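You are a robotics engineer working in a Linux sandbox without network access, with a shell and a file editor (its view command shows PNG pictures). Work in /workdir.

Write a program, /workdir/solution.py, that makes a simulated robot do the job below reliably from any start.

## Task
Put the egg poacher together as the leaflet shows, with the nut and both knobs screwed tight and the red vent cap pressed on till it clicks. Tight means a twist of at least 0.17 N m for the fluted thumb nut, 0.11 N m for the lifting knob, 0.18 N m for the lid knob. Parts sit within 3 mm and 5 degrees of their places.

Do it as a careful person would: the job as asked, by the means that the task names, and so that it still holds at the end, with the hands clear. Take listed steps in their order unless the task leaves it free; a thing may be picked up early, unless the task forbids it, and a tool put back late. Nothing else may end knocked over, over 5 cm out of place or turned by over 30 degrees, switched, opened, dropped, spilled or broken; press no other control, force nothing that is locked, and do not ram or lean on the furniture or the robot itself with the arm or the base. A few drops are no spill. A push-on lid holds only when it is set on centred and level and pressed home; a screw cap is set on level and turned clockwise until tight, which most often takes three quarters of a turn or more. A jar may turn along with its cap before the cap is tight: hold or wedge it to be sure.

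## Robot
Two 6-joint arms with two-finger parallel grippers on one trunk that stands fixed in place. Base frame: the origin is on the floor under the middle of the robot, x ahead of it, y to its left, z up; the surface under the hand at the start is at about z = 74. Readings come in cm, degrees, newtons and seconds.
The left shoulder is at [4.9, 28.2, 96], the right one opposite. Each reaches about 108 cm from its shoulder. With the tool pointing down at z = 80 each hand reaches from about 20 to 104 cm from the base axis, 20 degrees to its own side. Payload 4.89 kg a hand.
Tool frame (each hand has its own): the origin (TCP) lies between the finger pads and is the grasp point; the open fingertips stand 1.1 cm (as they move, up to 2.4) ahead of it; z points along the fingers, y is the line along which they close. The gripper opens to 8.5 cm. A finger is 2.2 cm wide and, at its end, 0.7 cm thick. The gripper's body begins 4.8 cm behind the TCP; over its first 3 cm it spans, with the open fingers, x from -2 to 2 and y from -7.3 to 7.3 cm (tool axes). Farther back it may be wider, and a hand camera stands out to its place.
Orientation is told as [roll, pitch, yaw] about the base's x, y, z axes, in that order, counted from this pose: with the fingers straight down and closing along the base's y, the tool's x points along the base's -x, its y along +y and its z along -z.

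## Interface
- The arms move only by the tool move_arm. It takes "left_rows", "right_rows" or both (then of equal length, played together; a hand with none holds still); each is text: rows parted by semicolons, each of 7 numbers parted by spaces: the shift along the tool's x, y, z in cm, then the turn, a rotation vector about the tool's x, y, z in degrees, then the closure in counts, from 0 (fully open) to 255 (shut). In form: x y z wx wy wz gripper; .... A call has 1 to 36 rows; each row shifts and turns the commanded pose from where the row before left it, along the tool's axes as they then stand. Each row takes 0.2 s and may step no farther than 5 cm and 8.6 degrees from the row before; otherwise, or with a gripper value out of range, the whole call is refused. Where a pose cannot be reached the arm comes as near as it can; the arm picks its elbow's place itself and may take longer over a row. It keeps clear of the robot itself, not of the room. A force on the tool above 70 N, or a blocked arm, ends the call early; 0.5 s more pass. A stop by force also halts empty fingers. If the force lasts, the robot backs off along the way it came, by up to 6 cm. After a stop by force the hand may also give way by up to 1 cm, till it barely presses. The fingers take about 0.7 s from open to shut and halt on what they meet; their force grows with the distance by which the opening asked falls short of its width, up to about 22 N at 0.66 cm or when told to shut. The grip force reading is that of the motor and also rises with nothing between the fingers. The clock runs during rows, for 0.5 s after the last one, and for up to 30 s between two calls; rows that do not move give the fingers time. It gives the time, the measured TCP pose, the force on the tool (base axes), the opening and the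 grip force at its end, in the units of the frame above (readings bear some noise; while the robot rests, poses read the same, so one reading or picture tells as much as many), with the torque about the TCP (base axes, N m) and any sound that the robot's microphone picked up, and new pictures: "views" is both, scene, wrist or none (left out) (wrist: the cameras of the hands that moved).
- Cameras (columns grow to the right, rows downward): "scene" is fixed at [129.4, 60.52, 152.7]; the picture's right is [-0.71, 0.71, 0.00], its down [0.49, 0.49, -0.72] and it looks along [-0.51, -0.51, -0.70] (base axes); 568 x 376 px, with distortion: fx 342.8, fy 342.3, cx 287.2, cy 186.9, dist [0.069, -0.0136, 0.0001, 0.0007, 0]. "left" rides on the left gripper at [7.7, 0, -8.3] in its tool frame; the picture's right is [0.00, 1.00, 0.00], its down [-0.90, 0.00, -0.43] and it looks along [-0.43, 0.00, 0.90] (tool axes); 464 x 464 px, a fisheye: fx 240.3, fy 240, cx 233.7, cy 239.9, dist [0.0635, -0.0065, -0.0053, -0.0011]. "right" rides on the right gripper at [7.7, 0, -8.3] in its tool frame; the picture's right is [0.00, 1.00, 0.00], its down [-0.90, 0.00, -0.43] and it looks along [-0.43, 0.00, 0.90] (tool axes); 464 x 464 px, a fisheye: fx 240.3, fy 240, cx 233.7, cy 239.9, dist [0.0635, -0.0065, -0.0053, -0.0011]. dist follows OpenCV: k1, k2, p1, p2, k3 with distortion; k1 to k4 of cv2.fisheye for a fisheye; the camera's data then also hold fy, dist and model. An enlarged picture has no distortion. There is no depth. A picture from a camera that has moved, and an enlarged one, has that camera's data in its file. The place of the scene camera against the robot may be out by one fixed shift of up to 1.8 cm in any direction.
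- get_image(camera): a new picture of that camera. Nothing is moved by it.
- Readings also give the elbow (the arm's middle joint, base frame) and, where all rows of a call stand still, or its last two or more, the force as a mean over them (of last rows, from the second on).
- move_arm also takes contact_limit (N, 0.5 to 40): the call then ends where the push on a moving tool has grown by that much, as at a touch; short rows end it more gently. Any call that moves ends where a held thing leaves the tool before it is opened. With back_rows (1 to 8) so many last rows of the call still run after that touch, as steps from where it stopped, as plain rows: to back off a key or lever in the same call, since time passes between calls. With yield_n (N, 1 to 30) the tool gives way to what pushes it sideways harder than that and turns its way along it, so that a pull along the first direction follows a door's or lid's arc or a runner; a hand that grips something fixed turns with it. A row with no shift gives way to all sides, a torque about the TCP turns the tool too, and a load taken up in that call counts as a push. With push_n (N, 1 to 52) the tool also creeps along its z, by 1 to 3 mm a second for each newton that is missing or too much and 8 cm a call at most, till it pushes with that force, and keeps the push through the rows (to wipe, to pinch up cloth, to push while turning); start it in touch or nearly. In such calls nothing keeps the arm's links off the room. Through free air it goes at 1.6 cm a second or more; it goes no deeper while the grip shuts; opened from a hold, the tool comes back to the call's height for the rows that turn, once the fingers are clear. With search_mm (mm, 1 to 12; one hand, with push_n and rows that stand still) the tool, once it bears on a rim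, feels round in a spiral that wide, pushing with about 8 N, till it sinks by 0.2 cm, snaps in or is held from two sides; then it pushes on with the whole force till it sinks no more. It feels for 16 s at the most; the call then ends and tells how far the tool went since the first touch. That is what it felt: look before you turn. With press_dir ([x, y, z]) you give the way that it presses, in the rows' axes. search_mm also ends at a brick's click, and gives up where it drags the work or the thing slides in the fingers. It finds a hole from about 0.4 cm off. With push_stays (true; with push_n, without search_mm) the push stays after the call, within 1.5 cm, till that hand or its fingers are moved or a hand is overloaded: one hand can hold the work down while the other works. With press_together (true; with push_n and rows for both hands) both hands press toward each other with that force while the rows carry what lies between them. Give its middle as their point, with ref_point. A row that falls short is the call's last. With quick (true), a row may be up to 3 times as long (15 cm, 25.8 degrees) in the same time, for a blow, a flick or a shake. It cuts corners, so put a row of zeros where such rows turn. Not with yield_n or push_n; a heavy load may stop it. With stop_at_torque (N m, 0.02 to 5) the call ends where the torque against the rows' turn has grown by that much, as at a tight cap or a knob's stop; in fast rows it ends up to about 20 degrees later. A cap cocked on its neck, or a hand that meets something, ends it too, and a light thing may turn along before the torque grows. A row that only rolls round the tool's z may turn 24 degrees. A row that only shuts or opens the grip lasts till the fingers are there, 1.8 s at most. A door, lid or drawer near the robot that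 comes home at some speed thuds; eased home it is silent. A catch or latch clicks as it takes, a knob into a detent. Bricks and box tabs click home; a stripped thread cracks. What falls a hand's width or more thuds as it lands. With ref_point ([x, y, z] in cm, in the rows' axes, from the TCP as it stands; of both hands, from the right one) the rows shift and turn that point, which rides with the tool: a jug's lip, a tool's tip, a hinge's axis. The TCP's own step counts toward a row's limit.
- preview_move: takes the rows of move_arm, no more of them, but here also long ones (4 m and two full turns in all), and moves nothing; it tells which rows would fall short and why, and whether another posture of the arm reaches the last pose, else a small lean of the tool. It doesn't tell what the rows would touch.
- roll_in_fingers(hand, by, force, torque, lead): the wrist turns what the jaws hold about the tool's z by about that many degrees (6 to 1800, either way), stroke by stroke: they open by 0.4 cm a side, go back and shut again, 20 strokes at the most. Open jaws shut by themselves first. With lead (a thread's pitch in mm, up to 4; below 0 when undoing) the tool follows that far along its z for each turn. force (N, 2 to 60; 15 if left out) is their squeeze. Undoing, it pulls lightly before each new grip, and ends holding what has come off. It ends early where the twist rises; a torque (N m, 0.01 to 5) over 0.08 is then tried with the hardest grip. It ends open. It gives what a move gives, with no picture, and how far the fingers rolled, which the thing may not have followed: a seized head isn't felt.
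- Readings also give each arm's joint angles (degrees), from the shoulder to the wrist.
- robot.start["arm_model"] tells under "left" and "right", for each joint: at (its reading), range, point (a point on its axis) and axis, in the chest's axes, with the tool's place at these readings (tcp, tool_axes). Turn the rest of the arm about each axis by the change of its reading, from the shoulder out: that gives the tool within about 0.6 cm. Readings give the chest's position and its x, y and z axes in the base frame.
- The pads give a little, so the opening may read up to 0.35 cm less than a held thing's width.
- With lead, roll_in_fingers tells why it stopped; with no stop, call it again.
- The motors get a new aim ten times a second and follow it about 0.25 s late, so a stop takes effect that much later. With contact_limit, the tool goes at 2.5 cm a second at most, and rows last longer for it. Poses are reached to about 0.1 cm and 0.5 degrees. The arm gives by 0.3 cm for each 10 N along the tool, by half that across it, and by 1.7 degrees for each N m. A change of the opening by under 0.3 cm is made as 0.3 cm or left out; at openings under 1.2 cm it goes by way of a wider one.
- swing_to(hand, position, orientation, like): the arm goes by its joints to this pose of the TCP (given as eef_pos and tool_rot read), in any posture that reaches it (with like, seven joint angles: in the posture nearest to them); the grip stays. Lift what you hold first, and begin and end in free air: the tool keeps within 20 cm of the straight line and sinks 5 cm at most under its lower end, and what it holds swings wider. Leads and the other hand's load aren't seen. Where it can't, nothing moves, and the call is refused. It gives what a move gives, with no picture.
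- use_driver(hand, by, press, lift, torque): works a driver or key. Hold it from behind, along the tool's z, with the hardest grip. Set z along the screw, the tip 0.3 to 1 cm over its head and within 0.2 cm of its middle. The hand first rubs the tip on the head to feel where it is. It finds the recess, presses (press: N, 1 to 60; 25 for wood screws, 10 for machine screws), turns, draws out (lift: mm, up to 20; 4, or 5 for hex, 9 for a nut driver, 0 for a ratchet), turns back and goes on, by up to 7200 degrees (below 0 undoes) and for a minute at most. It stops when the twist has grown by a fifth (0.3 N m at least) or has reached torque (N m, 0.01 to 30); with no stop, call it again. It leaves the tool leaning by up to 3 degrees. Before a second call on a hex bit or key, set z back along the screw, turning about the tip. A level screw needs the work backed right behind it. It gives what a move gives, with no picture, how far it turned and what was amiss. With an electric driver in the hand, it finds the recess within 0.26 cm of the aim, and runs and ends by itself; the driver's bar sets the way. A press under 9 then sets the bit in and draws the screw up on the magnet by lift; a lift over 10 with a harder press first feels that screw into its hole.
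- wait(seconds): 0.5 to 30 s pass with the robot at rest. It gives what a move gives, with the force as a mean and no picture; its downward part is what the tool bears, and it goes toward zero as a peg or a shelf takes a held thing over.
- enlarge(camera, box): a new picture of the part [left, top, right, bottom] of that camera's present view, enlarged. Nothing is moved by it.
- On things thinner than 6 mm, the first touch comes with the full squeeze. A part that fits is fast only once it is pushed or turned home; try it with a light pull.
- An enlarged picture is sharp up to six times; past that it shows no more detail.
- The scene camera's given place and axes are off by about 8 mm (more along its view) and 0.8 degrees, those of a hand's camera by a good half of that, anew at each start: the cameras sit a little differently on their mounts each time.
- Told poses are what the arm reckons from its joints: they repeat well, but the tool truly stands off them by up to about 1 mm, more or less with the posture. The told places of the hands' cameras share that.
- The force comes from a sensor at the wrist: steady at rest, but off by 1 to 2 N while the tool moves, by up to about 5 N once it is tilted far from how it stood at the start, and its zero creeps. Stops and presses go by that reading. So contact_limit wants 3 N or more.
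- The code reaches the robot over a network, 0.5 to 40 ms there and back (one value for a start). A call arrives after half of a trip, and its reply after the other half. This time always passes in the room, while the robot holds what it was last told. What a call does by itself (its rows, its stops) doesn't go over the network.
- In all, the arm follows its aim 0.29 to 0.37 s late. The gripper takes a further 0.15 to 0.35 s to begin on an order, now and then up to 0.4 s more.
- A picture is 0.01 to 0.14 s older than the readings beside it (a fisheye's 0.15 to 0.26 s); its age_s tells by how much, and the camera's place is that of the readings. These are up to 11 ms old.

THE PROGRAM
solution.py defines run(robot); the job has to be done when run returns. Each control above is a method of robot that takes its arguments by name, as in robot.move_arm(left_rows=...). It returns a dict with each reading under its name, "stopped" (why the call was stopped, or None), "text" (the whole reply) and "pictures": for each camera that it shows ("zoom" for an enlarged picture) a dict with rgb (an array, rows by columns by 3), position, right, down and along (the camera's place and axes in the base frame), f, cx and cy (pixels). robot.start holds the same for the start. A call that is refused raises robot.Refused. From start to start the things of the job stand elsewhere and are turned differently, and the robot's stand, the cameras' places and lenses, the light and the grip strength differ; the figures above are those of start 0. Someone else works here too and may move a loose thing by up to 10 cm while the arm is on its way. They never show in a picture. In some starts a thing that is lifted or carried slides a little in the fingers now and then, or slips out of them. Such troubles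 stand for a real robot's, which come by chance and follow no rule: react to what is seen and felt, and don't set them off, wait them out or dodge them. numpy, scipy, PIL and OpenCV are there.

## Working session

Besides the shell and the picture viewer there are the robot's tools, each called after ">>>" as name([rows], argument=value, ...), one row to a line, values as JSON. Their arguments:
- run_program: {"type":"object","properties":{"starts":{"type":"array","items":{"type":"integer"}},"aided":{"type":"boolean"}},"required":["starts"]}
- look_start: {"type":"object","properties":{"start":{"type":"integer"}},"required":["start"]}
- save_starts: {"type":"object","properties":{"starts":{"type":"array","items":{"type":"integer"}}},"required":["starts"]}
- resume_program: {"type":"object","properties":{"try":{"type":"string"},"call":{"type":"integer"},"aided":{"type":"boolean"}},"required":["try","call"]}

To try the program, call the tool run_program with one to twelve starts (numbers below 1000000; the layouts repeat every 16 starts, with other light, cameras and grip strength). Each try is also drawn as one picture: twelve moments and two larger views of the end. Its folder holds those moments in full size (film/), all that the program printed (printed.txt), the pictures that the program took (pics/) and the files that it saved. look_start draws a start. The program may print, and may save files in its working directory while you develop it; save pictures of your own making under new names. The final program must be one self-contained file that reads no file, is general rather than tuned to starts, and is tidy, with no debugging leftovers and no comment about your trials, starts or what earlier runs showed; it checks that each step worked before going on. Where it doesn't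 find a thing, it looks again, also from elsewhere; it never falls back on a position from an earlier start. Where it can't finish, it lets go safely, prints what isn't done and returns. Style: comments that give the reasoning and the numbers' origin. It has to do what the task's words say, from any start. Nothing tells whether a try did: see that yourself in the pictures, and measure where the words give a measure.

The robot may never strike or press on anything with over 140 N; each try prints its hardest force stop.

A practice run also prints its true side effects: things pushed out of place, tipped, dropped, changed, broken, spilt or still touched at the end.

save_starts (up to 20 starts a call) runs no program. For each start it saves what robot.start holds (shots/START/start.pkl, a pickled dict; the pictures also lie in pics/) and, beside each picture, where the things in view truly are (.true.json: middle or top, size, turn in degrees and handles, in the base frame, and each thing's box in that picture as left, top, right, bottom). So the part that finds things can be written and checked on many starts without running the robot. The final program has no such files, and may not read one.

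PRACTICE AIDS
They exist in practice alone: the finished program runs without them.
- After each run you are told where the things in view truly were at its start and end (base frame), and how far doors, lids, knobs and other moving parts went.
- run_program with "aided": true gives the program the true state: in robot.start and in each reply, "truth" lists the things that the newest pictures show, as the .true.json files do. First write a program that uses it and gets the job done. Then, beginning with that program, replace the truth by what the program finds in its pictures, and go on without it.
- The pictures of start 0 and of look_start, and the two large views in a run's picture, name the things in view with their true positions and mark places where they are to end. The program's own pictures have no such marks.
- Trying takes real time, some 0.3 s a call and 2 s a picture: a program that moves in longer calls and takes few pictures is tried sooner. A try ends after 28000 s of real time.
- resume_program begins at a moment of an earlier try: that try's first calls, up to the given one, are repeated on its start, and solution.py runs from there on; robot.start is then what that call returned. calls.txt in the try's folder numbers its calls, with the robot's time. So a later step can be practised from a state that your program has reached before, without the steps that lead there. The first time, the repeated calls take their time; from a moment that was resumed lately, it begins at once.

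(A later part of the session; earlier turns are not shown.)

```bash
cd /workdir; cat src/30_view.py src/35_find.py
```

```text
# ----------------------------------------------------------------------------
# Pictures, and fitting a shape's edges to them
# ----------------------------------------------------------------------------

def sample(image, uv):
    """The image's values at these pixels; uv is rows x columns x 2."""
    return cv2.remap(image, uv.astype(np.float32), None, cv2.INTER_LINEAR, borderMode=cv2.BORDER_REPLICATE)


# An edge counts fully from this step in tone over two pixels; grain stays under half of it.
EDGE = 0.12


def edge_field(tones, blur):
    """Each pixel's edge as a vector at twice the angle of its normal, so that
    it does not matter which side is the brighter. It is 1 long on the crest
    of any clear edge, however strong, and falls off beside it."""
    tones = cv2.GaussianBlur(tones, (0, 0), blur)
    du, dv = (cv2.Sobel(tones, -1, k, 1 - k, scale=blur / 8) for k in (1, 0))
    field = cv2.merge([(du * du - dv * dv).sum(2), 2 * (du * dv).sum(2)])
    power = np.hypot(field[..., 0], field[..., 1]) + 1e-9
    crest = cv2.dilate(power, np.ones((2 * math.ceil(1.5 * blur) + 1,) * 2, np.uint8))
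    return field * (np.tanh(crest * (2 / EDGE) ** 2) / np.sqrt(power * crest))[..., None]


def doubled(normals):
    u, v = normals.T
    return np.c_[u * u - v * v, 2 * u * v]


class View:
    """A picture with its camera. mount corrects the told place of the camera;
    blinds are (solid, pose) pairs that stand in front of it."""

    def __init__(self, picture, mount=np.eye(4), blinds=()):
        self.lens = {k: v for k, v in picture.items() if k != "rgb"}
        self.rgb = picture["rgb"]
        self.told = shift(*picture["position"])
        u, _, vt = np.linalg.svd(np.c_[picture["right"], picture["down"], picture["along"]])
        self.told[:3, :3] = u @ vt
        self.pose = self.told @ mount
        self.blinds = list(blinds)

    def pixels(self, points, pose=None):
        x, y, z = np.moveaxis(apply(inv(self.pose if pose is None else pose), points), -1, 0)
        lens = self.lens
        k = lens.get("dist")
        if lens.get("model") == "fisheye":
            r = np.hypot(x, y) + 1e-9
            angle = np.minimum(np.arctan2(r, z), 1.4)
            scale = angle * np.polyval([*k[::-1], 1], angle ** 2) / r
            a, b = x * scale, y * scale
        else:
            a, b = x / np.maximum(z, 1e-3), y / np.maximum(z, 1e-3)
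            if k is not None:
                r2 = np.minimum(a * a + b * b, 2.0)
                scale = np.polyval([k[4], k[1], k[0], 1], r2)
                a, b = (a * scale + 2 * k[2] * a * b + k[3] * (r2 + 2 * a * a),
                        b * scale + 2 * k[3] * a * b + k[2] * (r2 + 2 * b * b))
        return np.stack([lens["cx"] + lens["f"] * a, lens["cy"] + lens.get("fy", lens["f"]) * b], -1)

    def inside(self, uv, border=4):
        h, w = self.rgb.shape[:2]
        ok = (uv.min(-1) > border) & (uv[..., 0] < w - 1 - border) & (uv[..., 1] < h - 1 - border)
        if self.lens.get("model") == "fisheye":      # its corners are black
            ok &= np.hypot(uv[..., 0] - self.lens["cx"], uv[..., 1] - self.lens["cy"]) < 0.55 * w
        return ok

    def unhidden(self, points):
        seen = np.ones(len(points), bool)
        for solid, pose in self.blinds:
            back = inv(pose)
            seen[seen] = ~solid.hides(apply(back, points[seen]), apply(back, self.pose[:3, 3]), 0.12)
        return seen

    def pixel_size(self, point):
        return np.linalg.norm(point - self.pose[:3, 3]) / self.lens["f"]

    @cached_property
    def tones(self):
        """Brightness, redness and yellowness as logarithms, so that neither
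        exposure nor colour cast changes an edge's strength. The two colours
        count more, because wood grain and shadows are mostly brightness."""
        r, g, b = cv2.split(np.log(cv2.GaussianBlur(self.rgb.astype(np.float32), (0, 0), 0.7) + 25))
        return cv2.merge([(r + g + b) / 3, 1.5 * (r - g), 1.0 * (g - b)])

    def outline(self, shape, pose, count):
        """Up to count visible edge points of a part: in its own frame, as
        pixels, and the normals there."""
        eye = apply(inv(pose), self.pose[:3, 3])
        size = self.pixel_size(apply(pose, shape.middle))
        points, along = shape.edge_points(eye, min(2 * size, shape.radius / 12))
        shown = (points[:, 2] > shape.floor) | (tilt_of(pose) > 45)
        keep = np.nonzero(shown & self.inside(self.pixels(apply(pose, points))))[0]
        keep = keep[::len(keep) // (3 * count) + 1]
        keep = keep[shape.unhidden(points[keep], eye)]
        keep = keep[self.unhidden(apply(pose, points[keep]))]
        keep = keep[::len(keep) // count + 1]
        points, along = points[keep], along[keep]
        uv = self.pixels(apply(pose, points))
        way = self.pixels(apply(pose, points + 0.01 * along)) - uv
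        length = np.linalg.norm(way, axis=1)
        seen = length > 0.003 / size      # not seen end-on
        return points[seen], uv[seen], way[seen, ::-1] * [1, -1] / length[seen, None]

    def edges_near(self, uv, normals, reach):
        """Per point: how far along its normal the best edge lies, and its strength."""
        steps = np.arange(-reach - 1.5, reach + 1.6, 0.5)
        line = uv[:, None] + steps[None, :, None] * normals[:, None]
        beside = normals[:, None, ::-1] * [1, -1]
        tones = sum(sample(self.tones, line + k * beside) for k in (-2, -1, 0, 1, 2)) / 5
        step = np.linalg.norm(tones[:, 4:] - tones[:, :-4], axis=2)
        mid, before, after = step[:, 1:-1], step[:, :-2], step[:, 2:]
        at = steps[3:-3]
        merit = np.sqrt(mid) * np.exp(-0.5 * (at / (0.7 * reach)) ** 2) * ((mid >= before) & (mid > after))
        i, k = np.arange(len(uv)), merit.argmax(1)
        a, b, c = before[i, k], mid[i, k], after[i, k]
        offset = at[k] + 0.25 * np.clip((a - c) / np.minimum(a - 2 * b + c, -1e-6), -1, 1)
        return offset, b * (merit[i, k] > 0)


# The ways in which a pose may stray when a part is fitted: each column is a
# shift and turn in the part's frame, one sigma long. The last is about its axis.
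UPRIGHT = np.diag([2, 2, 0, 0, 0, 10.0])
ANY_HEIGHT = np.diag([2, 2, 1, 0, 0, 10.0])
ANY_POSE = np.diag([0.5, 0.5, 0.5, 2.5, 2.5, 5])


def on_the_level(pose):
    """UPRIGHT for a part in any attitude: it slides and turns on the level plane."""
    return np.kron(np.eye(2), pose[:3, :3].T) @ UPRIGHT


def ranked(shape, views, poses, span, grain, count=160):
    """Slides each pose by up to span cm over the level plane, in steps of grain,
    to where its outline best meets the pictures' edges. The best come first."""
    axis = np.arange(-math.ceil(span / grain), math.ceil(span / grain) + 1) * grain
    moves = np.array([(x, y, 0) for x in axis for y in axis if math.hypot(x, y) <= span + grain / 2])
    scores = np.zeros((len(poses), len(moves)))
    for view in views:
        field = edge_field(view.tones, max(1.0, 0.7 * grain / view.pixel_size(apply(poses[0], shape.middle))))
        for k, pose in enumerate(poses):
            points, _, normals = view.outline(shape, pose, count)
            if len(points):
                moved = view.pixels(apply(pose, points)[None] + moves[:, None])
                met = np.maximum((sample(field, moved) * doubled(normals)).sum(2), 0) - 0.1
                scores[k] += (met * view.inside(moved)).sum(1) / max(len(points), count / 2)
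    return [shift(*moves[scores[k].argmax()]) @ poses[k] for k in np.argsort(-scores.max(1), kind="stable")]


def search(shape, views, poses, span, grain, count=160):
    return ranked(shape, views, poses, span, grain, count)[0]


def edge_terms(shape, view, pose, reach, count=500):
    """One picture's share in a fit: how far each edge lies from the outline
    (pixels), its weight, and how that changes with the part's and with the
    camera's pose."""
    points, uv, normals = view.outline(shape, pose, count)
    if len(points) < 8:
        return np.zeros(0), np.zeros(0), np.zeros((0, 6)), np.zeros((0, 6))
    offset, strength = view.edges_near(uv, normals, reach)
    placed, probes = apply(pose, points), [nudge(d) for d in np.eye(6) * 0.01]
    by_part = [((view.pixels(apply(pose @ d, points)) - uv) * normals).sum(1) / 0.01 for d in probes]
    by_camera = [((view.pixels(placed, view.pose @ d) - uv) * normals).sum(1) / 0.01 for d in probes]
    return offset, np.clip(2 * strength / EDGE - 0.6, 0, 1), np.array(by_part).T, np.array(by_camera).T


def robust_step(offset, weight, slopes, reach, strayed):
    """A Gauss-Newton step, in sigmas, that ignores stray edges and keeps near the prior."""
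    step = np.zeros(len(strayed))
    for share in (0.8, 0.5, 0.3, 0.25, 0.25):
        # Neighbouring points share their errors, so each counts as 1.5 px uncertain.
        w = weight / (1 + ((offset - slopes @ step) / (share * reach)) ** 2) ** 2 / 1.5 ** 2
        step = np.linalg.solve(slopes.T @ (slopes * w[:, None]) + np.eye(len(step)), slopes.T @ (w * offset) - strayed)
    return step


def fit(shape, views, pose, leeway=UPRIGHT, reaches=(8, 5, 3.5, 2.5, 2.5)):
    """Refines a pose; also gives the share of the outline that lies on edges."""
    first, strayed = pose, np.zeros(leeway.shape[1])
    for reach in reaches:
        offset, weight, slopes, _ = map(np.concatenate, zip(*(edge_terms(shape, v, pose, reach) for v in views)))
        if len(offset) < 20:
            return first, 0.0
        # The shape's own errors do not average out: a picture is worth some 40 points.
        step = robust_step(offset, weight * min(1, 40 * len(views) / len(offset)), slopes @ leeway, reach, strayed)
        pose, strayed = pose @ nudge(leeway @ step), strayed + step
    return pose, float(np.mean(weight * (abs(offset - slopes @ leeway @ step) < 1.3)))


def agreement(shape, views, pose):
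    """The share of the outline that lies on edges, with the pose as it is."""
    return fit(shape, views, pose, 0 * UPRIGHT, [2.5])[1]


def evidence(shape, views, pose):
    """The length of outline that lies on edges, less the length that doesn't, and
    their share: of two poses that both fit, this prefers the one that explains more.
    The bore counts threefold, since it alone tells a part's foot from its top."""
    met, weights = [np.zeros(1)], [np.ones(1)]
    for view in views:
        # Views from different postures disagree by up to a millimetre.
        points, uv, normals = view.outline(shape, fit(shape, [view], pose, np.eye(6, 3) * 0.1, (5, 3))[0], 9999)
        if len(points):
            offset, strength = view.edges_near(uv, normals, 2.5)
            met.append(np.clip(2 * strength / EDGE - 0.6, 0, 1) * (abs(offset) < 1.5))
            weights.append(1 + 2 * (np.hypot(points[:, 0], points[:, 1]) < 0.5))
    met, weights = np.concatenate(met), np.concatenate(weights)
    return float(weights @ (2 * met - 1)), float(met.mean())


def near_and_far(view, pose, distances=(0, -0.8, 0.8, -1.6, 1.6, -2.4, 2.4)):
    """The pose moved along the line of sight; if not told, by as much as a
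    camera may be out along its view before it is calibrated."""
    way = pose[:3, 3] - view.pose[:3, 3]
    return [shift(*(way * far / np.linalg.norm(way))) @ pose for far in distances]


def fit_mount(shape, views, pose):
    """Finds the camera's error on its mount from several views of one part
    that stood still. Gives the mount, the part's pose and the share on edges."""
    # The stated errors of a hand camera, which are larger along its view.
    sigma = np.r_[ANY_HEIGHT.diagonal(), 0.5, 0.5, 1.5, 0.6, 0.6, 0.6]
    # Each view is first fitted alone, since the error moves it by many pixels.
    own = [fit(shape, [v], search(shape, [v], near_and_far(v, pose), 2.0, 0.1), ANY_POSE) for v in views]
    seen = [inv(v.pose) @ p for v, (p, _) in zip(views, own)]
    mount, strayed = np.eye(4), np.zeros(12)
    for _ in range(4):
        rows = []
        for view, local in zip(views, seen):
            trial = copy.copy(view)
            trial.pose = view.told @ mount
            points, uv, normals = view.outline(shape, view.pose @ local, 200)
            now = trial.pixels(apply(pose, points))
            moved = [trial.pixels(apply(pose @ nudge(d), points)) for d in np.eye(6) * 0.01]
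            moved += [trial.pixels(apply(pose, points), trial.pose @ nudge(d)) for d in np.eye(6) * 0.01]
            rows.append((((uv - now) * normals).sum(1), np.array([((m - now) * normals).sum(1) / 0.01 for m in moved]).T))
        offset, slopes = map(np.concatenate, zip(*rows))
        step = robust_step(offset, np.ones(len(offset)), slopes * sigma, 200, strayed)
        pose, mount, strayed = pose @ nudge((step * sigma)[:6]), mount @ nudge((step * sigma)[6:]), strayed + step
    for reach in (7, 5, 4, 3):
        for view in views:
            view.pose = view.told @ mount
        offset, weight, a, b = map(np.concatenate, zip(*(edge_terms(shape, v, pose, reach) for v in views)))
        step = robust_step(offset, weight, np.c_[a, b] * sigma, reach, strayed)
        pose, mount, strayed = pose @ nudge((step * sigma)[:6]), mount @ nudge((step * sigma)[6:]), strayed + step
    for view in views:
        view.pose = view.told @ mount
    return mount, pose, float(np.mean(weight * (abs(offset) < 1.5)))


# ----------------------------------------------------------------------------
# Finding parts: first by colour and size from above, then by their edges
# ----------------------------------------------------------------------------

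# Redness and yellowness against those of the wooden table, as View.tones measures them.
HUES = {"table": (0, 0), "grey": (-0.31, -0.12), "yellow": (-0.12, 0.37), "blue": (-0.74, -0.45), "red": (0.82, -0.09)}
HUE_OF = {CUP: "yellow", LIFTING_KNOB: "blue", CAP: "red"}
CELL = 0.3               # cm; the side of a square of the map from above
WIDEST_LOOK = 48         # degrees from straight down; farther out the parts' sides hide their tops

Sighting = namedtuple("Sighting", "score kind pose")


def about_middle(kind, angle):
    """The turn of a part on the spot: about its axis, or the handle's middle."""
    x = kind.shape.middle[0] if kind is HANDLE else 0
    return level(x, 0, 0, angle) @ shift(-x)


@lru_cache(maxsize=None)
def stencils(kind):
    """A part's widest level from above: its height, and for each turn that
    matters the turn, the cells that the part covers and a band around them."""
    top = kind.shape.solids[0].corners[:, 2].max()
    solids = [s for s in kind.shape.solids if abs(s.corners[:, 2].max() - top) < 0.1]
    half = math.ceil((kind.shape.radius + 2) / CELL)
    angles = {HANDLE: range(0, 180, 6), TRIVET: range(0, 120, 6), PLATE: range(0, 90, 10)}.get(kind, [0])
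    result = []
    for angle in angles:
        pose = shift(-kind.shape.middle[0] * (kind is HANDLE)) @ about_middle(kind, angle)
        cover = np.zeros((2 * half + 1,) * 2, np.uint8)
        for solid in solids:
            corners = np.rint(apply(pose, solid.corners)[:, :2] / CELL * 0.97).astype(np.int32) + half
            cv2.fillConvexPoly(cover, cv2.convexHull(corners), 1)
        for x, y, _, radius in HOLE_DISCS * (kind is PLATE):
            cv2.circle(cover, np.rint(apply(pose, (x, y, 0))[:2] / CELL).astype(int) + half, round(radius / CELL), 0, -1)
        away = cv2.distanceTransform(1 - cover, cv2.DIST_L2, 3) * CELL
        band = (away > 0.5) & (away < 1.4)
        result.append((pose, (cover / cover.sum()).astype(np.float32), (band / band.sum()).astype(np.float32)))
    return top, result


class HueMap:
    """A picture's colours, sorted into the known hues and redrawn from above.
    What the known parts cover is left out."""

    def __init__(self, view, table, known=()):
        self.view, self.table = view, table
        self.free = np.ones(view.rgb.shape[:2], np.float32)
        for solid, pose in view.blinds + [(solid, part.pose) for part in known for solid in part.kind.shape.solids]:
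            corners = view.pixels(apply(pose, solid.corners))
            if view.inside(corners).any():
                outline = cv2.convexHull(corners.astype(np.int32))
                cv2.fillConvexPoly(self.free, outline, 0)
                cv2.polylines(self.free, [outline], True, 0, 5 if known else 1)
        reach = (view.pose[2, 3] - table) * math.tan(math.radians(WIDEST_LOOK))
        self.xs, self.ys = (np.arange(c - reach, c + reach, CELL) for c in view.pose[:2, 3])
        colours, valid = self.colours(0)
        # The table is the reddest of the large things in view.
        colours = colours[valid]
        self.wood = np.median(colours[colours[:, 0] > np.percentile(colours[:, 0], 35)], 0)

    def colours(self, height):
        points = np.stack([*np.meshgrid(self.xs, self.ys), np.full((len(self.ys), len(self.xs)), self.table + height)], -1)
        uv = self.view.pixels(points)
        return sample(self.view.tones, uv)[..., 1:], self.view.inside(uv) & (sample(self.free, uv) > 0.9)

    def hues(self, height):
        """For each hue, the cells of the level at this height that show it."""
        colours, valid = self.colours(height)
        nearest = np.argmin([np.linalg.norm(colours - self.wood - hue, axis=2) for hue in HUES.values()], 0)
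        return {name: ((nearest == k) & valid).astype(np.float32) for k, name in enumerate(HUES)}

    def sightings(self, kind, count, alone=True):
        """The likeliest places of a part: its own hue, with table all round it
        if it stands alone, and else with anything but more of that hue."""
        height, turns = stencils(kind)
        hues = self.hues(height)
        own = hues[HUE_OF.get(kind, "grey")]
        around = hues["table"] if alone else 1 - own
        scores = np.array([cv2.filter2D(own, -1, cover, borderType=cv2.BORDER_CONSTANT)
                           * cv2.filter2D(around, -1, band, borderType=cv2.BORDER_CONSTANT) for _, cover, band in turns])
        best, found = scores.max(0), []
        for _ in range(count):
            row, col = np.unravel_index(best.argmax(), best.shape)
            pose = shift(self.xs[col], self.ys[row], self.table) @ turns[scores[:, row, col].argmax()][0]
            found.append(Sighting(float(best[row, col]), kind, pose))
            cv2.circle(best, (int(col), int(row)), round(1.5 * kind.shape.radius / CELL), 0, -1)
        return found


def locate(kind, views, pose, span, sweep=0.0, leeway=UPRIGHT):
    """Fits a part that lies within span cm and sweep degrees of pose."""
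    shape, leeway = kind.shape, leeway if kind.period or tilt_of(pose) > 45 else leeway[:, :-1]
    grain = max(span / 14, shape.radius / 45)
    # Long or three-armed things meet no edge until their turn is nearly right.
    turns = np.arange(-12, 13, 3) if sweep and kind in (HANDLE, TRIVET, PLATE, HANDLED_PAN) else [0]
    found = search(shape, views, [pose @ about_middle(kind, a) for a in turns], span, grain)
    # Where little of the part shows, the search may be misled by what stands around it.
    searched, kept = fit(shape, views, found, leeway), fit(shape, views, pose, leeway)
    pose, share = searched if searched[1] > kept[1] + 0.03 else kept
    if not (sweep > 12 and kind.period):
        return pose, share
    if kind is HANDLE:      # only its holes tell its two ends apart
        turned = [pose @ about_middle(kind, 180)] * (sweep >= 180)
    else:
        half = min(sweep, kind.period / 2)
        sectors = np.array_split(np.linspace(-half, half, math.ceil(half) + 1), math.ceil(half / 20))
        turned = [search(kind.marks, views, [pose @ turn(z=a) for a in sector], shape.radius / 70, shape.radius / 70, 80)
                  for sector in sectors]
    fits = [(pose, share)] + [fit(shape, views, p, leeway) for p in turned]
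    return max(fits, key=lambda result: result[1] + agreement(kind.marks, views, result[0]))


def identify(kind, view, pose):
    """Fits a sighting in a picture whose camera may be uncalibrated."""
    pose = search(kind.shape, [view], near_and_far(view, pose), 1.5, max(0.1, kind.shape.radius / 45), 80)
    return locate(kind, [view], pose, 0.8, 180, ANY_HEIGHT)


def attitudes(kind):
    """The turns about its middle in which a part may land. A wide one falls flat
    or onto something; a small one may lie any way up, and its spin hardly shows."""
    tilts = range(0, 181, 30) if kind.girth else (0, 15, 30)
    spins = [0] if kind.girth or kind is LID else range(0, min(kind.period, 180), 6)
    turns = []
    for tilt, spin in itertools.product(tilts, spins):
        for way in np.linspace(0, 2 * np.pi, max(1, round(12 * math.sin(math.radians(tilt)))), endpoint=False):
            turns.append(kind.shape.about_middle(tilt * math.cos(way), tilt * math.sin(way)) @ kind.shape.about_middle(z=spin))
    return turns


def coarse_grain(kind):
    return float(np.clip(kind.shape.radius / 8, 0.15, 0.5))


def guesses(kind, view, pose, span):
    """The attitudes and places near pose that best match one picture; upright is always among them."""
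    poses = [pose @ attitude for attitude in attitudes(kind)]
    poses = [raised(p, pose[2, 3] - kind.shape.lowest(p)) for p in poses]
    found = ranked(kind.whole, [view], poses, span, coarse_grain(kind), 80)
    return found[:8 if kind.girth else 3] + [next(p for p in found if tilt_of(p) < 1)]


def climb(kind, views, pose):
    """Fits a part in any attitude: finds its distance from the first camera, and
    then follows the edges uphill in ever smaller steps of height and turn."""
    shape, grain = kind.whole, coarse_grain(kind)
    pose = search(shape, views, near_and_far(views[0], pose, np.arange(-3, 3.1, 2 * grain)), 2 * grain, grain, 80)
    for step in np.maximum(grain * np.array([1, 1, 0.7, 0.7, 0.5, 0.3, 0.2]), 0.06):
        turns = np.vstack([np.eye(3), -np.eye(3)]) * math.degrees(1.5 * step / shape.radius)
        poses = [raised(pose, z) for z in (0, step, -step)] + [pose @ shape.about_middle(*t) for t in turns]
        pose = search(shape, views, poses, 2 * step, step, 80)
    return fit(shape, views, pose, ANY_POSE)


def find_leaflet(views, table):
    """The leaflet stands between the arms and faces away from the robot."""
    poses = [level(x, y, table, yaw) for x in range(30, 85, 12) for y in range(-24, 37, 12) for yaw in (-6, 0, 6)]
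    pose = search(LEAFLET.shape, views, poses, 9, 1.0, 60)
    return search(LEAFLET.shape, views, [pose @ turn(z=a) for a in range(-6, 7)], 2, 0.4)
```

```bash
cd /workdir; cat src/40_arm.py src/45_hand.py
```

```text
# ----------------------------------------------------------------------------
# An arm's reach and bulk
# ----------------------------------------------------------------------------

CAMERA_PLACE = np.array([7.7, 0, -8.3])          # in the tool's frame, as stated
UP = np.array([0.0, 0.0, 1.0])
PAD_BALLS = 24


@lru_cache(maxsize=64)
def hand_balls(opening):
    """Balls (x, y, z, radius) that fill the gripper; the pads come first."""
    tip, y = tip_ahead(opening), opening / 2
    pads = [(x, s * (y + 0.35), tip - z, 0.36) for s in (1, -1) for x in (-0.78, -0.26, 0.26, 0.78) for z in (0.34, 0.9, 1.5)]
    finger = [(x, y + 0.75, tip - z, 0.65) for x in (-0.45, 0.45) for z in (1.6, 2.4, 3.2)]
    finger += [(x, y + 1.5, tip - 4.8, 1.4) for x in (-0.6, 0.6)] + [(0, y / 2 + 3.4, -4.9, 1.9), (0, 4.6, -7.2, 2.2)]
    body = [(0, 0, -8.7, 3.9), (0, 0, -12, 4.3), (8.2, 0, -9.5, 2.3), (5.5, 0, -11, 1.5)]
    return np.array(pads + [(x, s * y, z, r) for s in (1, -1) for x, y, z, r in finger] + body)


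@lru_cache(maxsize=64)
def hand_solids(opening):
    """What the gripper hides of its own camera's view."""
    tip, y = tip_ahead(opening), opening / 2
    pad = block(-1.1, 1.1, y, y + 0.7, tip - 3.75, tip)
    back = np.vstack([block(-0.9, 0.9, y + 0.6, y + 1.4, tip - 1.0, tip - 0.8), block(-1.3, 1.3, y, y + 1.7, tip - 4.8, tip - 3.8)])
    link = np.vstack([block(-1.9, 1.9, y + 0.1, y + 3.1, tip - 4.0, tip - 3.9), block(-2, 2, 0.6, 6.8, -8, -7)])
    return [Solid(s * [1, side, 1]) for s in (pad, back, link) for side in (1, -1)] + [Solid(block(-3.4, 3.4, -4, 4, -12, -4.8))]


class Arm:
    """The elbow-up posture of an arm, solved in closed form. A posture is six
    angles (radians): heading, upper arm from upright, elbow, wrist pitch from
    level, wrist swing, and the tool's roll from the arm's heading."""

    def __init__(self, model, chest):
        points, axes = np.array(model["point"]), np.array(model["axis"])
        self.shoulder = apply(chest, points[0])
        side = (points - points[0]) @ axes[1]
        flat = points - np.outer(side, axes[1])
        self.inward = np.sign(side[1])
        self.offset = side[5]
        self.upper, self.fore = np.linalg.norm(flat[3] - flat[1]), np.linalg.norm(flat[4] - flat[3])
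        self.wrist = abs((points[6] - points[5]) @ axes[5])
        self.spare = 0.0             # cm; grows if the arm touches something after all
        self.length = abs((np.array(model["tcp"]) - points[5]) @ axes[6])

    def solve(self, poses):
        """Postures for these poses, and which of them are within reach."""
        tool_x, tool_z = poses[..., :3, 0], poses[..., :3, 2]
        w = poses[..., :3, 3] - self.length * tool_z - self.shoulder
        out = np.maximum(np.hypot(w[..., 0], w[..., 1]), 20)
        heading = np.arctan2(w[..., 1], w[..., 0]) - np.arcsin(self.offset / out)
        ahead, left = self.plane(heading)
        pitch = np.arctan2(-(tool_z * ahead).sum(-1), -tool_z[..., 2])
        swing = np.arcsin(np.clip((tool_z * left).sum(-1), -1, 1))
        link = np.cos(pitch)[..., None] * ahead - np.sin(pitch)[..., None] * UP
        roll = np.arctan2(-(tool_x * np.cross(link, tool_z)).sum(-1), -(tool_x * link).sum(-1))
        r, z = ((w - self.wrist * link) * ahead).sum(-1), (w - self.wrist * link)[..., 2]
        elbow = np.arccos(np.clip((r * r + z * z - self.upper ** 2 - self.fore ** 2) / (2 * self.upper * self.fore), -1, 1))
        lift = np.arctan2(r, z) - np.arctan2(self.fore * np.sin(elbow), self.upper + self.fore * np.cos(elbow))
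        # Well inside the joints' ranges: elbow 2 to 164, roll up to 175 degrees.
        ok = (elbow > math.radians(11)) & (elbow < math.radians(155)) & (abs(roll) < math.radians(166))
        return np.stack([heading, lift, elbow, pitch, swing, roll], -1), ok

    @staticmethod
    def plane(heading):
        c, s = np.cos(heading), np.sin(heading)
        return np.stack([c, s, 0 * c], -1), np.stack([-s, c, 0 * c], -1)

    def links(self, q):
        heading, lift, elbow, pitch, swing, roll = (q[..., k, None] for k in range(6))
        ahead, left = self.plane(heading[..., 0])
        bend = self.shoulder + self.upper * (np.sin(lift) * ahead + np.cos(lift) * UP)
        wrist = bend + self.fore * (np.sin(lift + elbow) * ahead + np.cos(lift + elbow) * UP)
        link = np.cos(pitch) * ahead - np.sin(pitch) * UP
        tool_z = np.sin(swing) * left - np.cos(swing) * np.cross(link, left)
        tool_x = -np.cos(roll) * link - np.sin(roll) * np.cross(link, tool_z)
        return left, bend, wrist, wrist + self.offset * left + self.wrist * link, tool_x, tool_z

    def poses(self, q):
        *_, head, tool_x, tool_z = self.links(q)
        T = np.zeros(q.shape[:-1] + (4, 4))
        T[..., :3, :] = np.stack([tool_x, np.cross(tool_z, tool_x), tool_z, head + self.length * tool_z], -1)
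        T[..., 3, 3] = 1
        return T

    def balls(self, q):
        """Balls that fill the links of this UR5e arm. The housing at the elbow is
        its bulkiest piece, and the one that comes nearest to the leaflet."""
        left, bend, wrist, head, _, tool_z = self.links(q)
        side = self.inward * left
        housing = bend + (self.shoulder - bend) * 3 / self.upper
        runs = [(self.shoulder + 13.9 * side, bend + 13.9 * side, 5.3, 5.3, 18), (housing + 10 * side, housing + 17 * side, 8.3, 8.3, 4),
                (bend, bend + 8 * side, 6.9, 6.9, 3), (bend + side, wrist + side, 6.3, 4.8, 12),
                (wrist - 1.5 * side, wrist + 13.4 * side, 5, 5, 5), (wrist + 13.4 * side, head, 5, 5, 4),
                (head - 2 * tool_z, head + 9 * tool_z, 4.8, 4.5, 4)]
        points = [a + (b - a) * t for a, b, *_, n in runs for t in np.linspace(0, 1, n)]
        return np.stack(points, -2), np.concatenate([np.linspace(*run[2:]) for run in runs]) + self.spare


# ----------------------------------------------------------------------------
# Driving one hand
# ----------------------------------------------------------------------------

ROWS_A_CALL = 36
SHUT = 255
TOUCH = 4.0              # N; the force reading is off by up to 2 N in motion
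SHARPEST_BOX = 78        # px; an enlarged picture is sharp up to six times
LEAST_FIELD = 8.0        # cm; a closer view shows more detail than the shapes have
GIVE = np.array([0.015, 0.015, 0.03])    # cm per N across and along an upright tool, as stated


class Trouble(Exception):
    """A step did not work; it may be tried again."""


def straight(start, goal, step, step_angle=6.0):
    """Evenly spaced poses on the straight line from start (left out) to goal."""
    six = six_of(inv(start) @ goal)
    count = math.ceil(max(np.linalg.norm(six[:3]) / step, np.linalg.norm(six[3:]) / step_angle, 1))
    return [start @ nudge(six * k / count) for k in range(1, count + 1)]


def paced(poses, pace):
    """Picks one pose a row from a finely drawn way: at most pace cm and twice
    as many degrees apart, and slow at ends and bends, where the arm's lag
    would cut the corner."""
    fine = np.array(poses[:1].tolist() + [p for a, b in zip(poses, poses[1:]) for p in straight(a, b, 0.25, 0.5)])
    steps = np.array([six_of(inv(a) @ b) for a, b in zip(fine, fine[1:])])
    length = np.maximum(np.linalg.norm(steps[:, :3], axis=1), np.linalg.norm(steps[:, 3:], axis=1) / 2) + 1e-9
    at = np.r_[0, np.cumsum(length)]
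    heading = np.diff(fine[:, :3, 3], axis=0) / length[:, None]
    bends = np.r_[0, at[1:-1][np.linalg.norm(np.diff(heading, axis=0), axis=1) > 0.4], at[-1]]
    picked, k = [], 0
    while k < len(fine) - 1:
        stride = min(pace, 0.7 + 0.45 * abs(bends - at[k]).min())
        k = max(k + 1, np.searchsorted(at, at[k] + stride, "right") - 1)
        picked.append(fine[k])
    return picked


class Hand:
    """An arm with its gripper and camera, and their latest readings."""

    def __init__(self, robot, name):
        self.robot, self.name = robot, name
        chest = shift(*robot.start["chest position"])
        chest[:3, :3] = np.transpose(robot.start["chest axes"])
        self.arm = Arm(robot.start["arm_model"][name], chest)
        self.read(robot.start)
        self.aim = self.pose         # the commanded pose, from which rows count
        self.first_view = View(robot.start["pictures"][name])
        self.camera = inv(self.pose) @ self.first_view.told
        self.mount = np.eye(4)       # the camera's error, once it is measured
        self.closure = 0
        self.part = self.grip = None
        self.hold = None             # the tool's pose in the held part's frame, as last seen
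        self.bias = None             # what a free fit of the held part gets wrong
        self.share = None            # and how well it matched when the part was taken
        self.tare = None             # the free force reading, while the hand works in touch
        self.heard = ""

    def read(self, reply):
        def get(key):
            return np.array(reply[f"{self.name}_{key}"], float)

        self.pose = shift(*get("eef_pos"))
        self.pose[:3, :3] = Rotation.from_euler("xyz", get("tool_rot"), degrees=True).as_matrix() @ TOOL_DOWN[:3, :3]
        self.opening = float(get("opening"))
        self.force, self.torque = get("contact_force"), get("wrist_torque")

    def call(self, control, **arguments):
        try:
            reply = getattr(self.robot, control)(**arguments)
        except self.robot.Refused as refusal:
            self.aim = self.pose
            raise Trouble(f"a move was refused: {refusal}")
        self.read(reply)
        self.heard += reply["text"]
        if "leant on" in reply["text"]:
            self.arm.spare += 0.7
            reply["stopped"] = reply["stopped"] or "the arm touched something"
        bent = np.zeros(3) if self.tare is None else GIVE * (self.force - self.tare)
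        # The arm lands within about 0.05 cm and 0.3 degrees of its aim, by chance;
        # chasing that would double it. A larger difference is no chance.
        off = six_of(inv(self.aim) @ shift(*-bent) @ self.pose)
        lost = bool(reply["stopped"]) or control != "move_arm"
        shares = [1.0 if lost or np.linalg.norm(v) > most else 0.25 for v, most in ((off[:3], 0.11), (off[3:], 0.5))]
        self.aim = self.aim @ nudge(off * np.repeat(shares, 3))
        return reply

    @property
    def posture(self):
        return self.arm.solve(self.pose)[0]

    @property
    def push(self):
        """How hard the hand presses down."""
        return self.force[2] - self.tare[2]

    @property
    def held_pose(self):
        return self.pose @ inv(self.hold)

    def play(self, poses, still=0, closures=None, **options):
        """One row for each pose, then some that stand still. Gives the last reply."""
        poses = list(poses) or [self.aim]
        poses += poses[-1:] * still
        closures = closures or [self.closure] * len(poses)
        for first in range(0, len(poses), ROWS_A_CALL):
            rows = []
            for pose, closure in zip(poses[first:first + ROWS_A_CALL], closures[first:]):
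                rows.append(" ".join(f"{v:.4f}" for v in six_of(inv(self.aim) @ pose)) + f" {closure}")
                self.aim = pose
            reply = self.call("move_arm", **{f"{self.name}_rows": ";".join(rows)}, **options)
            if reply["stopped"]:
                break
        return reply

    def line(self, goal, step=1.0, **options):
        return self.play(straight(self.aim, goal, step, min(6.0, 4 * step)), **options)

    def settle(self, goal, step=0.6):
        """Goes straight to a pose near by, as exactly as the arm can."""
        for _ in range(3):
            if self.line(goal, step, still=1)["stopped"]:
                raise Trouble("the hand met something")
            far, angle = gap(self.pose, goal)
            if far < 0.11 and angle < 0.5:
                return

    def set_closure(self, opening):
        self.closure = int(np.clip(round(SHUT * (1 - opening / FULL_OPENING)), 0, SHUT))

    def move_fingers(self, opening):
        """They begin up to 0.75 s late and need 0.7 s for their whole way."""
        self.set_closure(opening)
        return self.play([self.aim], still=4)

    def blinds(self):
        return [(solid, self.pose) for solid in hand_solids(round(self.opening, 1))]

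    def picture(self):
        return View(self.robot.get_image(camera=self.name)["pictures"][self.name], self.mount, self.blinds())

    def close_up(self, points, margin=0.5):
        """An enlarged picture of these points, with margin cm around them."""
        view = copy.copy(self.first_view)
        view.pose = self.pose @ self.camera @ self.mount
        size = view.rgb.shape[0]
        uv = np.clip(view.pixels(points), 0, size)
        low, high = uv.min(0), uv.max(0)
        pixel = view.pixel_size(points.mean(0))
        side = int(np.clip(max(*(high - low + 2 * margin / pixel), LEAST_FIELD / pixel), SHARPEST_BOX, 0.8 * size))
        left, top = (int(v) for v in np.clip((low + high - side) / 2, 0, size - side))
        reply = self.robot.enlarge(camera=self.name, box=[left, top, left + side, top + side])
        return View(reply["pictures"]["zoom"], self.mount, self.blinds())
```

```bash
cd /workdir; cat src/50_plan.py
```

```text
# ----------------------------------------------------------------------------
# Planning: which hand takes a part with which grip, and by which way it goes
# ----------------------------------------------------------------------------

LEAST_ROOM = 0.12        # a grip may come this near to other things
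WAY_ROOM = 1.5           # and an arm on its way this near
CRUISE = 7.5             # the hand crosses the table above any part that may have been moved there
BACK_OFF = 5.0           # the hand looks, and comes in, from this far behind a grip

SWEEP_GAP = 1.0          # the handle comes down this far from a part that it is to push

# goal is the pose in which the move leaves the part.
Move = namedtuple("Move", "cost hand grip goal")
# A part is wanted in one of poses, held by one of grips; it comes there straight
# from the matching one of entries. With spins the wrist then has to screw it.
Goal = namedtuple("Goal", "poses entries grips spins costs", defaults=[False, 0.0])


def place_balls(poses, balls):
    return np.einsum("mij,kj->mki", poses[:, :3, :3], balls[:, :3]) + poses[:, None, :3, 3]


class Planner:
    """Knows the table's height, the parts and the hands."""

    def __init__(self, hands, table):
        self.hands, self.table = hands, table
        self.parts = []
        self.bare = None             # a polygon that is known to be table top
        self.blocked = []            # outlines on it where something unknown was felt
        self.random = np.random.default_rng(0)

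    def the(self, kind):
        return next(part for part in self.parts if part.kind is kind)

    def supposing(self, parts):
        """A planner for a table with these parts on it."""
        other = copy.copy(self)
        other.parts = parts
        return other

    def room(self, points, radii, skip=()):
        """For each row of balls, the least room to the parts."""
        least = np.full(len(points), 9.0)
        radii = np.broadcast_to(radii, points.shape[:2])
        for part in self.parts:
            if part not in skip:
                far = np.linalg.norm(points - part.middle, axis=2) - radii
                rows, cols = np.nonzero(far < 1.5 * part.kind.shape.radius + 3)
                np.minimum.at(least, rows, part.distance(points[rows, cols]) - radii[rows, cols])
        return least

    def arm_room(self, hand, q, opening, skip=(), load=None):
        """The least room of arm, gripper and load (balls in the tool's frame)."""
        poses, gripper = hand.arm.poses(q), hand_balls(round(opening, 1))
        links, radii = hand.arm.balls(q)
        balls = gripper if load is None else np.vstack([gripper, load])
        points, radii = np.concatenate([links, place_balls(poses, balls)], 1), np.r_[radii, balls[:, 3]]
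        least = self.room(points, radii, skip)
        # Grips bring the pads close to the table on purpose; the rest keeps off it.
        height = points[..., 2] - radii - self.table
        height[:, links.shape[1]:links.shape[1] + PAD_BALLS + 20] += 1.0
        return np.minimum(least, height.min(1))

    def pose_costs(self, hand, poses, opening, skip=(), load=None):
        """Low where the hand has room and reach to spare; infinite where it can't be."""
        q, ok = hand.arm.solve(poses)
        costs = np.full(len(poses), np.inf)
        if ok.any():
            room = self.arm_room(hand, q[ok], opening, skip, load)
            elbow, roll = np.degrees(q[ok, 2]), abs(np.degrees(q[ok, 5]))
            strain = np.maximum(25 - elbow, 0) / 15 + np.maximum(roll - 140, 0) / 25 + roll / 400
            costs[ok] = np.where(room < LEAST_ROOM, np.inf, 2 * np.maximum(1.2 - room, 0) ** 2 + strain)
        return costs

    def column_costs(self, hand, part, grips, tools, backs):
        """The cost of gripping or releasing at tools, coming from backs."""
        costs = np.zeros(len(grips))
        for opening in {g.opening for g in grips}:
            rows = np.array([g.opening == opening for g in grips])
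            for share in (0.0, 1.0, 0.5):
                rows &= np.isfinite(costs)
                poses = tools[rows] + share * (backs[rows] - tools[rows])
                costs[rows] = np.maximum(costs[rows], self.pose_costs(hand, poses, opening, [part]))
        return costs

    def table_costs(self, hand, part, poses, grips):
        """The cost of each grip on the part as it lies at poses."""
        holds = np.array([g.hold for g in grips])
        poses = np.broadcast_to(poses, holds.shape)
        tools = poses @ holds
        backs = tools @ shift(z=-BACK_OFF)
        costs = self.column_costs(hand, part, grips, tools, backs)
        # The corners of the shut fingertips must clear the table,
        tips = np.array([(1.1, g.width / 2 + 0.7, tip_ahead(g.width)) for g in grips])
        lowest = tools[:, 2, 3] + tools[:, 2, 2] * tips[:, 2] - (abs(tools[:, 2, :2]) * tips[:, :2]).sum(1)
        costs[lowest < self.table + 0.08] = np.inf
        # the camera and the gripper's body the part itself,
        rows, bulk = np.isfinite(costs), hand_balls(FULL_OPENING)[-4:]
        own = distance_to(part.kind.body, np.eye(4), place_balls(holds[rows], bulk)) - bulk[:, 3]
        costs[rows] += np.where(own.min(1, initial=9) < 0.3, np.inf, 0)
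        # and the part, as it is lifted, the things around it, unless it lies against them already.
        for share in (0.0, 0.3, 0.65, 1.0):
            rows = np.isfinite(costs)
            lifted = poses[rows] + share * (backs[rows] - tools[rows])
            room = self.room(place_balls(lifted, part.kind.balls), part.kind.balls[:, 3], [part])
            if not share:
                least = np.full(len(grips), np.nan)
                least[rows] = np.minimum(room - 0.3, 0)
            else:
                costs[rows] += np.where(room < least[rows], np.inf, 0.3 * np.maximum(0.8 - room, 0))
        # After a miss, a grip of another kind is tried.
        for missed_by, hold in part.misses:
            costs += (missed_by is hand) * (abs(holds - hold).max((1, 2)) < 0.4)
        return costs + [g.cost for g in grips]

    def goal_costs(self, hand, part, grip, goal):
        """The cost of putting the part into each of the goal's poses."""
        tools = goal.poses @ grip.hold
        costs = goal.costs + self.column_costs(hand, part, [grip] * len(tools), tools, goal.entries @ grip.hold)
        if goal.spins:       # the wrist will turn clockwise from here, by strokes
            for angle in (40, 80, 120):
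                rows = np.isfinite(costs)
                costs[rows] += 0.2 * self.pose_costs(hand, tools[rows] @ turn(z=angle), grip.opening, [part])
        return costs

    def direct(self, part, pose, goal, hands=None):
        """The best way to take the part from pose straight to its place, or None."""
        best, grips = Move(np.inf, None, None, None), goal.grips
        for hand in hands or self.hands:
            costs = self.table_costs(hand, part, pose, grips)
            for k in np.argsort(costs):
                if costs[k] + np.min(goal.costs) >= best.cost:
                    break
                after = self.goal_costs(hand, part, grips[k], goal)
                if costs[k] + after.min() < best.cost:
                    best = Move(costs[k] + after.min(), hand, grips[k], goal.poses[after.argmin()])
        return best if best.hand else None

    def ease(self, part):
        """The cost of the best grip on a part where it lies."""
        return min(self.table_costs(hand, part, part.pose, part.kind.grips).min() for hand in self.hands)

    def free_places(self, part, pose):
        """Spots for the part on known table top; for each the poses in twelve turns, and their room."""
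        low, cell = self.bare.min(0) - 12, 0.5

        def cells(points):
            return np.rint((points[..., :2] - low) / cell).astype(np.int32)

        ground = np.zeros(cells(self.bare.max(0) + 12)[::-1], np.uint8)
        cv2.fillConvexPoly(ground, cells(self.bare), 1)
        inside = cv2.distanceTransform(ground, cv2.DIST_L2, 5) * cell
        ground[:] = 1
        taken = self.blocked + [apply(other.pose, other.kind.shape.corners) for other in self.parts if other is not part]
        # The handle will stand out over the table and shut in what lies below it.
        taken.append(apply(self.the(PAN).pose @ HANDLE_SEAT, block(-2, 19, -4, 4, 0, 0)))
        for corners in taken:
            cv2.fillConvexPoly(ground, cv2.convexHull(cells(corners)), 0)
        apart = cv2.distanceTransform(ground, cv2.DIST_L2, 5) * cell
        spots = np.argwhere(inside[::6, ::6] > 2)[:, ::-1] * 6 * cell + low
        turns = np.array([level(0, 0, 0, yaw_of(pose) + a) @ shift(*-part.kind.shape.middle[:2]) for a in range(0, 360, 30)])
        balls = part.kind.balls
        col, row = np.moveaxis(cells(place_balls(turns, balls)[None, ..., :2] + spots[:, None, None]), -1, 0)
        rooms = np.where(inside[row, col].min(2) > 0, (apart[row, col] - balls[:, 3]).min(2), 0)
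        return [(spot, shift(*spot, self.table) @ turns, room) for spot, room in zip(spots, rooms) if room.max() > 1.5]

    def set_downs(self, part, pose, places):
        """For each place in turn, the ways to move the part there from pose, the best first."""
        takes = []
        for hand in self.hands:
            costs = self.table_costs(hand, part, pose, part.kind.grips)
            takes += [(costs[k], hand, part.kind.grips[k]) for k in np.argsort(costs)[:4] if np.isfinite(costs[k])]
        turned = np.minimum(np.arange(12), 12 - np.arange(12)) / 20
        for _, poses, rooms in places if takes else []:
            free, moves = rooms > 1.5, []
            for cost, hand, grip in takes:
                costs = cost + turned[free] + self.table_costs(hand, part, poses[free], [grip] * free.sum())
                moves += [Move(c, hand, grip, p) for c, p in zip(costs + np.maximum(4 - rooms[free], 0) / 3, poses[free]) if c < np.inf]
            yield sorted(moves, key=lambda move: move.cost)

    def fitters(self, part, goal):
        """The hands that could put the part in its place at all."""
        grips = sorted(goal.grips, key=lambda g: g.cost)
        return [hand for hand in self.hands if any(self.goal_costs(hand, part, g, goal).min() < np.inf for g in grips)]

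    def detour(self, part, pose, goal, depth=2):
        """The first move of a way that sets the part down and takes it anew:
        from far off it is fetched with leaning fingers, or passed between hands."""
        hands = self.fitters(part, goal)
        here = apply(pose, part.kind.shape.middle)[:2]

        def dislike(place):
            spot, _, rooms = place
            stretch = {hand: math.dist(spot, hand.arm.shoulder[:2]) for hand in self.hands}
            # Upright fingers reach 90 cm from a shoulder; 80 leaves the elbow high.
            return (math.dist(spot, here) + 4 * max(min(stretch[hand] for hand in hands) - 80, 0)
                    + (len(hands) == 1) * max(max(stretch.values()) - 85, 0) + 5 * max(4 - rooms.max(), 0))

        if not hands:
            return None
        found, halfway = [], []
        for moves in self.set_downs(part, pose, sorted(self.free_places(part, pose), key=dislike)[:60]):
            halfway += moves[:1]
            for move in moves[:5]:
                then = self.direct(part, move.goal, goal, hands)
                if then:
                    found.append(move._replace(cost=move.cost + then.cost))
                    break
            if len(found) >= 5:
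                break
        if not found and depth > 1:
            for move in sorted(halfway, key=lambda move: move.cost)[:6]:
                then = self.detour(part, move.goal, goal, depth - 1)
                if then:
                    return move._replace(cost=move.cost + then.cost + 2)
        return min(found, key=lambda move: move.cost, default=None)

    def takes(self, part):
        """The grips that can be had on a fallen part, as moves without a goal; the best come first."""
        tilt = tilt_of(part.pose)
        grips = list(part.kind.grips) * (tilt < 45) + (girth_grips(part.kind, part.pose) if part.kind.girth else [])
        best = {}
        for hand in self.hands if grips else []:
            costs = self.table_costs(hand, part, part.pose, grips)
            for k in np.argsort(costs)[:np.isfinite(costs).sum()]:
                best.setdefault((hand, *grips[k].hold[:3, :3].round(2).flat), Move(costs[k], hand, grips[k], None))
        return sorted(best.values(), key=lambda move: move.cost)

    def stand(self, part, takes):
        """The best way to set a part down near by with one of these grips, and as nearly
        upright as the hand can lean. What can't be stood up at once is laid with its
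        top toward the robot, from where the next grip can do more."""
        places, around = self.free_places(part, part.pose), {}
        for hand in {move.hand for move in takes}:
            dislikes = [math.dist(spot, part.middle[:2]) / 20 + max(math.dist(spot, hand.arm.shoulder[:2]) - 78, 0) / 4
                        + max(4 - rooms.max(), 0) / 3 for spot, _, rooms in places]
            around[hand] = [(pose, dislikes[k] + max(3 - room, 0) / 3) for k in np.argsort(dislikes)[:30]
                            for pose, room in zip(*places[k][1:]) if room > 1.5]
        for tilt in (0, 10, 25, 45, 70, 90, 120, 150, 180):
            turns = [(move, turn(*(t * move.grip.hold[:3, 1]))) for move in takes for t in {tilt, -tilt}]
            # The gripper's body meets the table when the fingers lean by 70 degrees.
            turns = [(move, T) for move, T in turns if tilt_of(T @ move.grip.hold) > 110 and around[move.hand]]
            found = []
            for move, T in turns[:16]:
                poses, costs = map(np.array, zip(*around[move.hand]))
                poses = poses @ raised(T, -part.kind.shape.lowest(T))
                outward = (poses[:, :2, 2] * (poses[:, :2, 3] - move.hand.arm.shoulder[:2])).sum(1) / 80
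                costs += move.cost + outward + self.table_costs(move.hand, part, poses, [move.grip] * len(poses))
                found += [move._replace(cost=costs.min(), goal=poses[costs.argmin()])] * bool(costs.min() < np.inf)
            if found:
                return min(found, key=lambda move: move.cost)
        raise Trouble(f"no way was found to set the {part.kind.name} down")

    def ease_alone(self, part, pose):
        """How easy a grip would be at pose with the other loose parts out of the way."""
        moved = Part(part.kind, pose)
        return self.supposing([moved] + [other for other in self.parts if not other.loose]).ease(moved)

    def sweeps(self, part):
        """The strokes with the handle that would push a part to where it is easier to grip, as a
        goal: they begin at its poses and end at its entries, and cost what the grip then would."""
        handle, ease = self.the(HANDLE), self.ease_alone(part, part.pose)
        # The handle pushes with a side, 3 cm from either end, or less surely with an end.
        faces = [(turn(z=90 * side) @ shift(-x, 1.3 * side), 0) for side in (1, -1) for x in (2.0, 13.5)]
        faces += [(shift(-16.7), 0.7), (turn(z=180) @ shift(1.1), 0.7)]
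        strokes = []
        for heading, length in itertools.product(range(0, 360, 15), (6, 8.5, 11)):
            way = level(*part.pose[:3, 3], heading)
            path = np.array([shift(*(far * way[:3, 0])) for far in np.linspace(0, length, 7)])
            moved = shift(*(length - SWEEP_GAP) * way[:3, 0]) @ part.pose
            room = self.room(place_balls(path[2:] @ part.pose, part.kind.balls), part.kind.balls[:, 3], [part, handle])
            if room.min() < 0.3 or cv2.pointPolygonTest(self.bare.astype(np.float32), moved[:2, 3], False) < 0:
                continue
            then = self.ease_alone(part, moved)
            for face, cost in faces if then < ease - 0.5 else []:
                poses = path @ way @ shift(-part.kind.shape.radius - SWEEP_GAP) @ face
                if self.room(place_balls(poses, HANDLE.balls), HANDLE.balls[:, 3], [part, handle]).min() > 0.3:
                    strokes.append((poses[0], poses[-1], then + cost))
        if strokes:
            starts, ends, costs = map(np.array, zip(*strokes))
            goal = Goal(starts, ends, [g for g in HANDLE.grips if abs(g.hold[2, 1]) < 0.01], costs=costs)
            if self.direct(handle, handle.pose, goal) or self.detour(handle, handle.pose, goal):
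                return goal
        return None

    def lifted_posture(self, hand, pose, height):
        """The posture that far above pose, drawn in toward the shoulder as need be."""
        inward = np.r_[hand.arm.shoulder[:2] - pose[:2, 3], 0]
        poses = np.array([shift(*(inward * k / np.linalg.norm(inward) + height * UP)) @ pose for k in range(0, 16)])
        q, _ = hand.arm.solve(poses)
        return q[np.argmax(q[:, 2] > math.radians(14))]

    def way(self, hand, start, goal, opening, skip=(), load=None):
        """Poses from start to goal. The arm goes by its joints, which keeps it
        within reach, and as low as the things on the table allow."""
        ends, _ = hand.arm.solve(np.array([start, goal]))
        others = [(other.arm.balls(other.posture), hand_balls(FULL_OPENING)[-4:], other.pose) for other in self.hands if other is not hand]

        def room(q):
            least = self.arm_room(hand, q, opening, skip, load)
            (theirs, radii), bulk, pose = others[0]
            theirs, radii = np.vstack([theirs, apply(pose, bulk[:, :3]), pose[:3, 3]]), np.r_[radii, bulk[:, 3], 7]
            ours, our_radii = hand.arm.balls(q)
            ours = np.concatenate([ours, hand.arm.poses(q)[:, None, :3, 3]], 1)
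            apart = np.linalg.norm(ours[:, :, None] - theirs, axis=3) - np.r_[our_radii, 10][:, None] - radii
            return np.minimum(least, apart.min((1, 2)))

        def through(vias):
            knots = np.array([ends[0], *vias, ends[1]])
            poses = hand.arm.poses(knots)
            steps = [math.ceil(max(gap(a, b)[0] / 1.2, np.degrees(abs(qb - qa)).max() / 4, 1))
                     for a, b, qa, qb in zip(poses, poses[1:], knots, knots[1:])]
            return np.vstack([knots[:1]] + [np.linspace(a, b, n + 1)[1:] for a, b, n in zip(knots, knots[1:], steps)])

        def candidates():
            yield []
            for up, down in sorted(itertools.product((0, 3, 7, 12, 18, 26, 34), repeat=2), key=sum)[1:]:
                yield [self.lifted_posture(hand, start, up), self.lifted_posture(hand, goal, down)]
            for _ in range(250):
                vias = [self.lifted_posture(hand, shift(*self.random.normal(0, 7, 2)) @ pose, self.random.uniform(0, 30))
                        for pose in (start, goal)]
                for via in vias:
                    via[3:5] *= self.random.random()
                    via[5] = ends[0, 5] + (ends[1, 5] - ends[0, 5]) * self.random.random()
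                yield vias

        def height(poses):
            balls = np.vstack([hand_balls(round(opening, 1))] + [load] * (load is not None))
            return (place_balls(poses, balls)[..., 2] - balls[:, 3]).min(1) - self.table

        at_ends, end_heights = room(ends) - 0.1, height(np.array([start, goal])) - 0.3
        for tried, vias in enumerate(candidates()):
            q = through(vias)
            poses = hand.arm.poses(q)
            # Near a low or cramped end, what is asked for grows from what that end has.
            from_ends = [np.linalg.norm(poses[:, :3, 3] - pose[:3, 3], axis=1) for pose in (start, goal)]
            cruise = np.minimum(CRUISE, np.min([h + 0.4 * d for h, d in zip(end_heights, from_ends)], 0))
            if tried < 100 and (height(poses) < cruise).any():
                continue
            needed = np.minimum(WAY_ROOM, np.min([a + 0.15 * np.maximum(d - 2, 0) for a, d in zip(at_ends, from_ends)], 0))
            if (room(q[::4]) >= needed[::4]).all() and (room(q) >= needed).all():
                return poses
        return None
```

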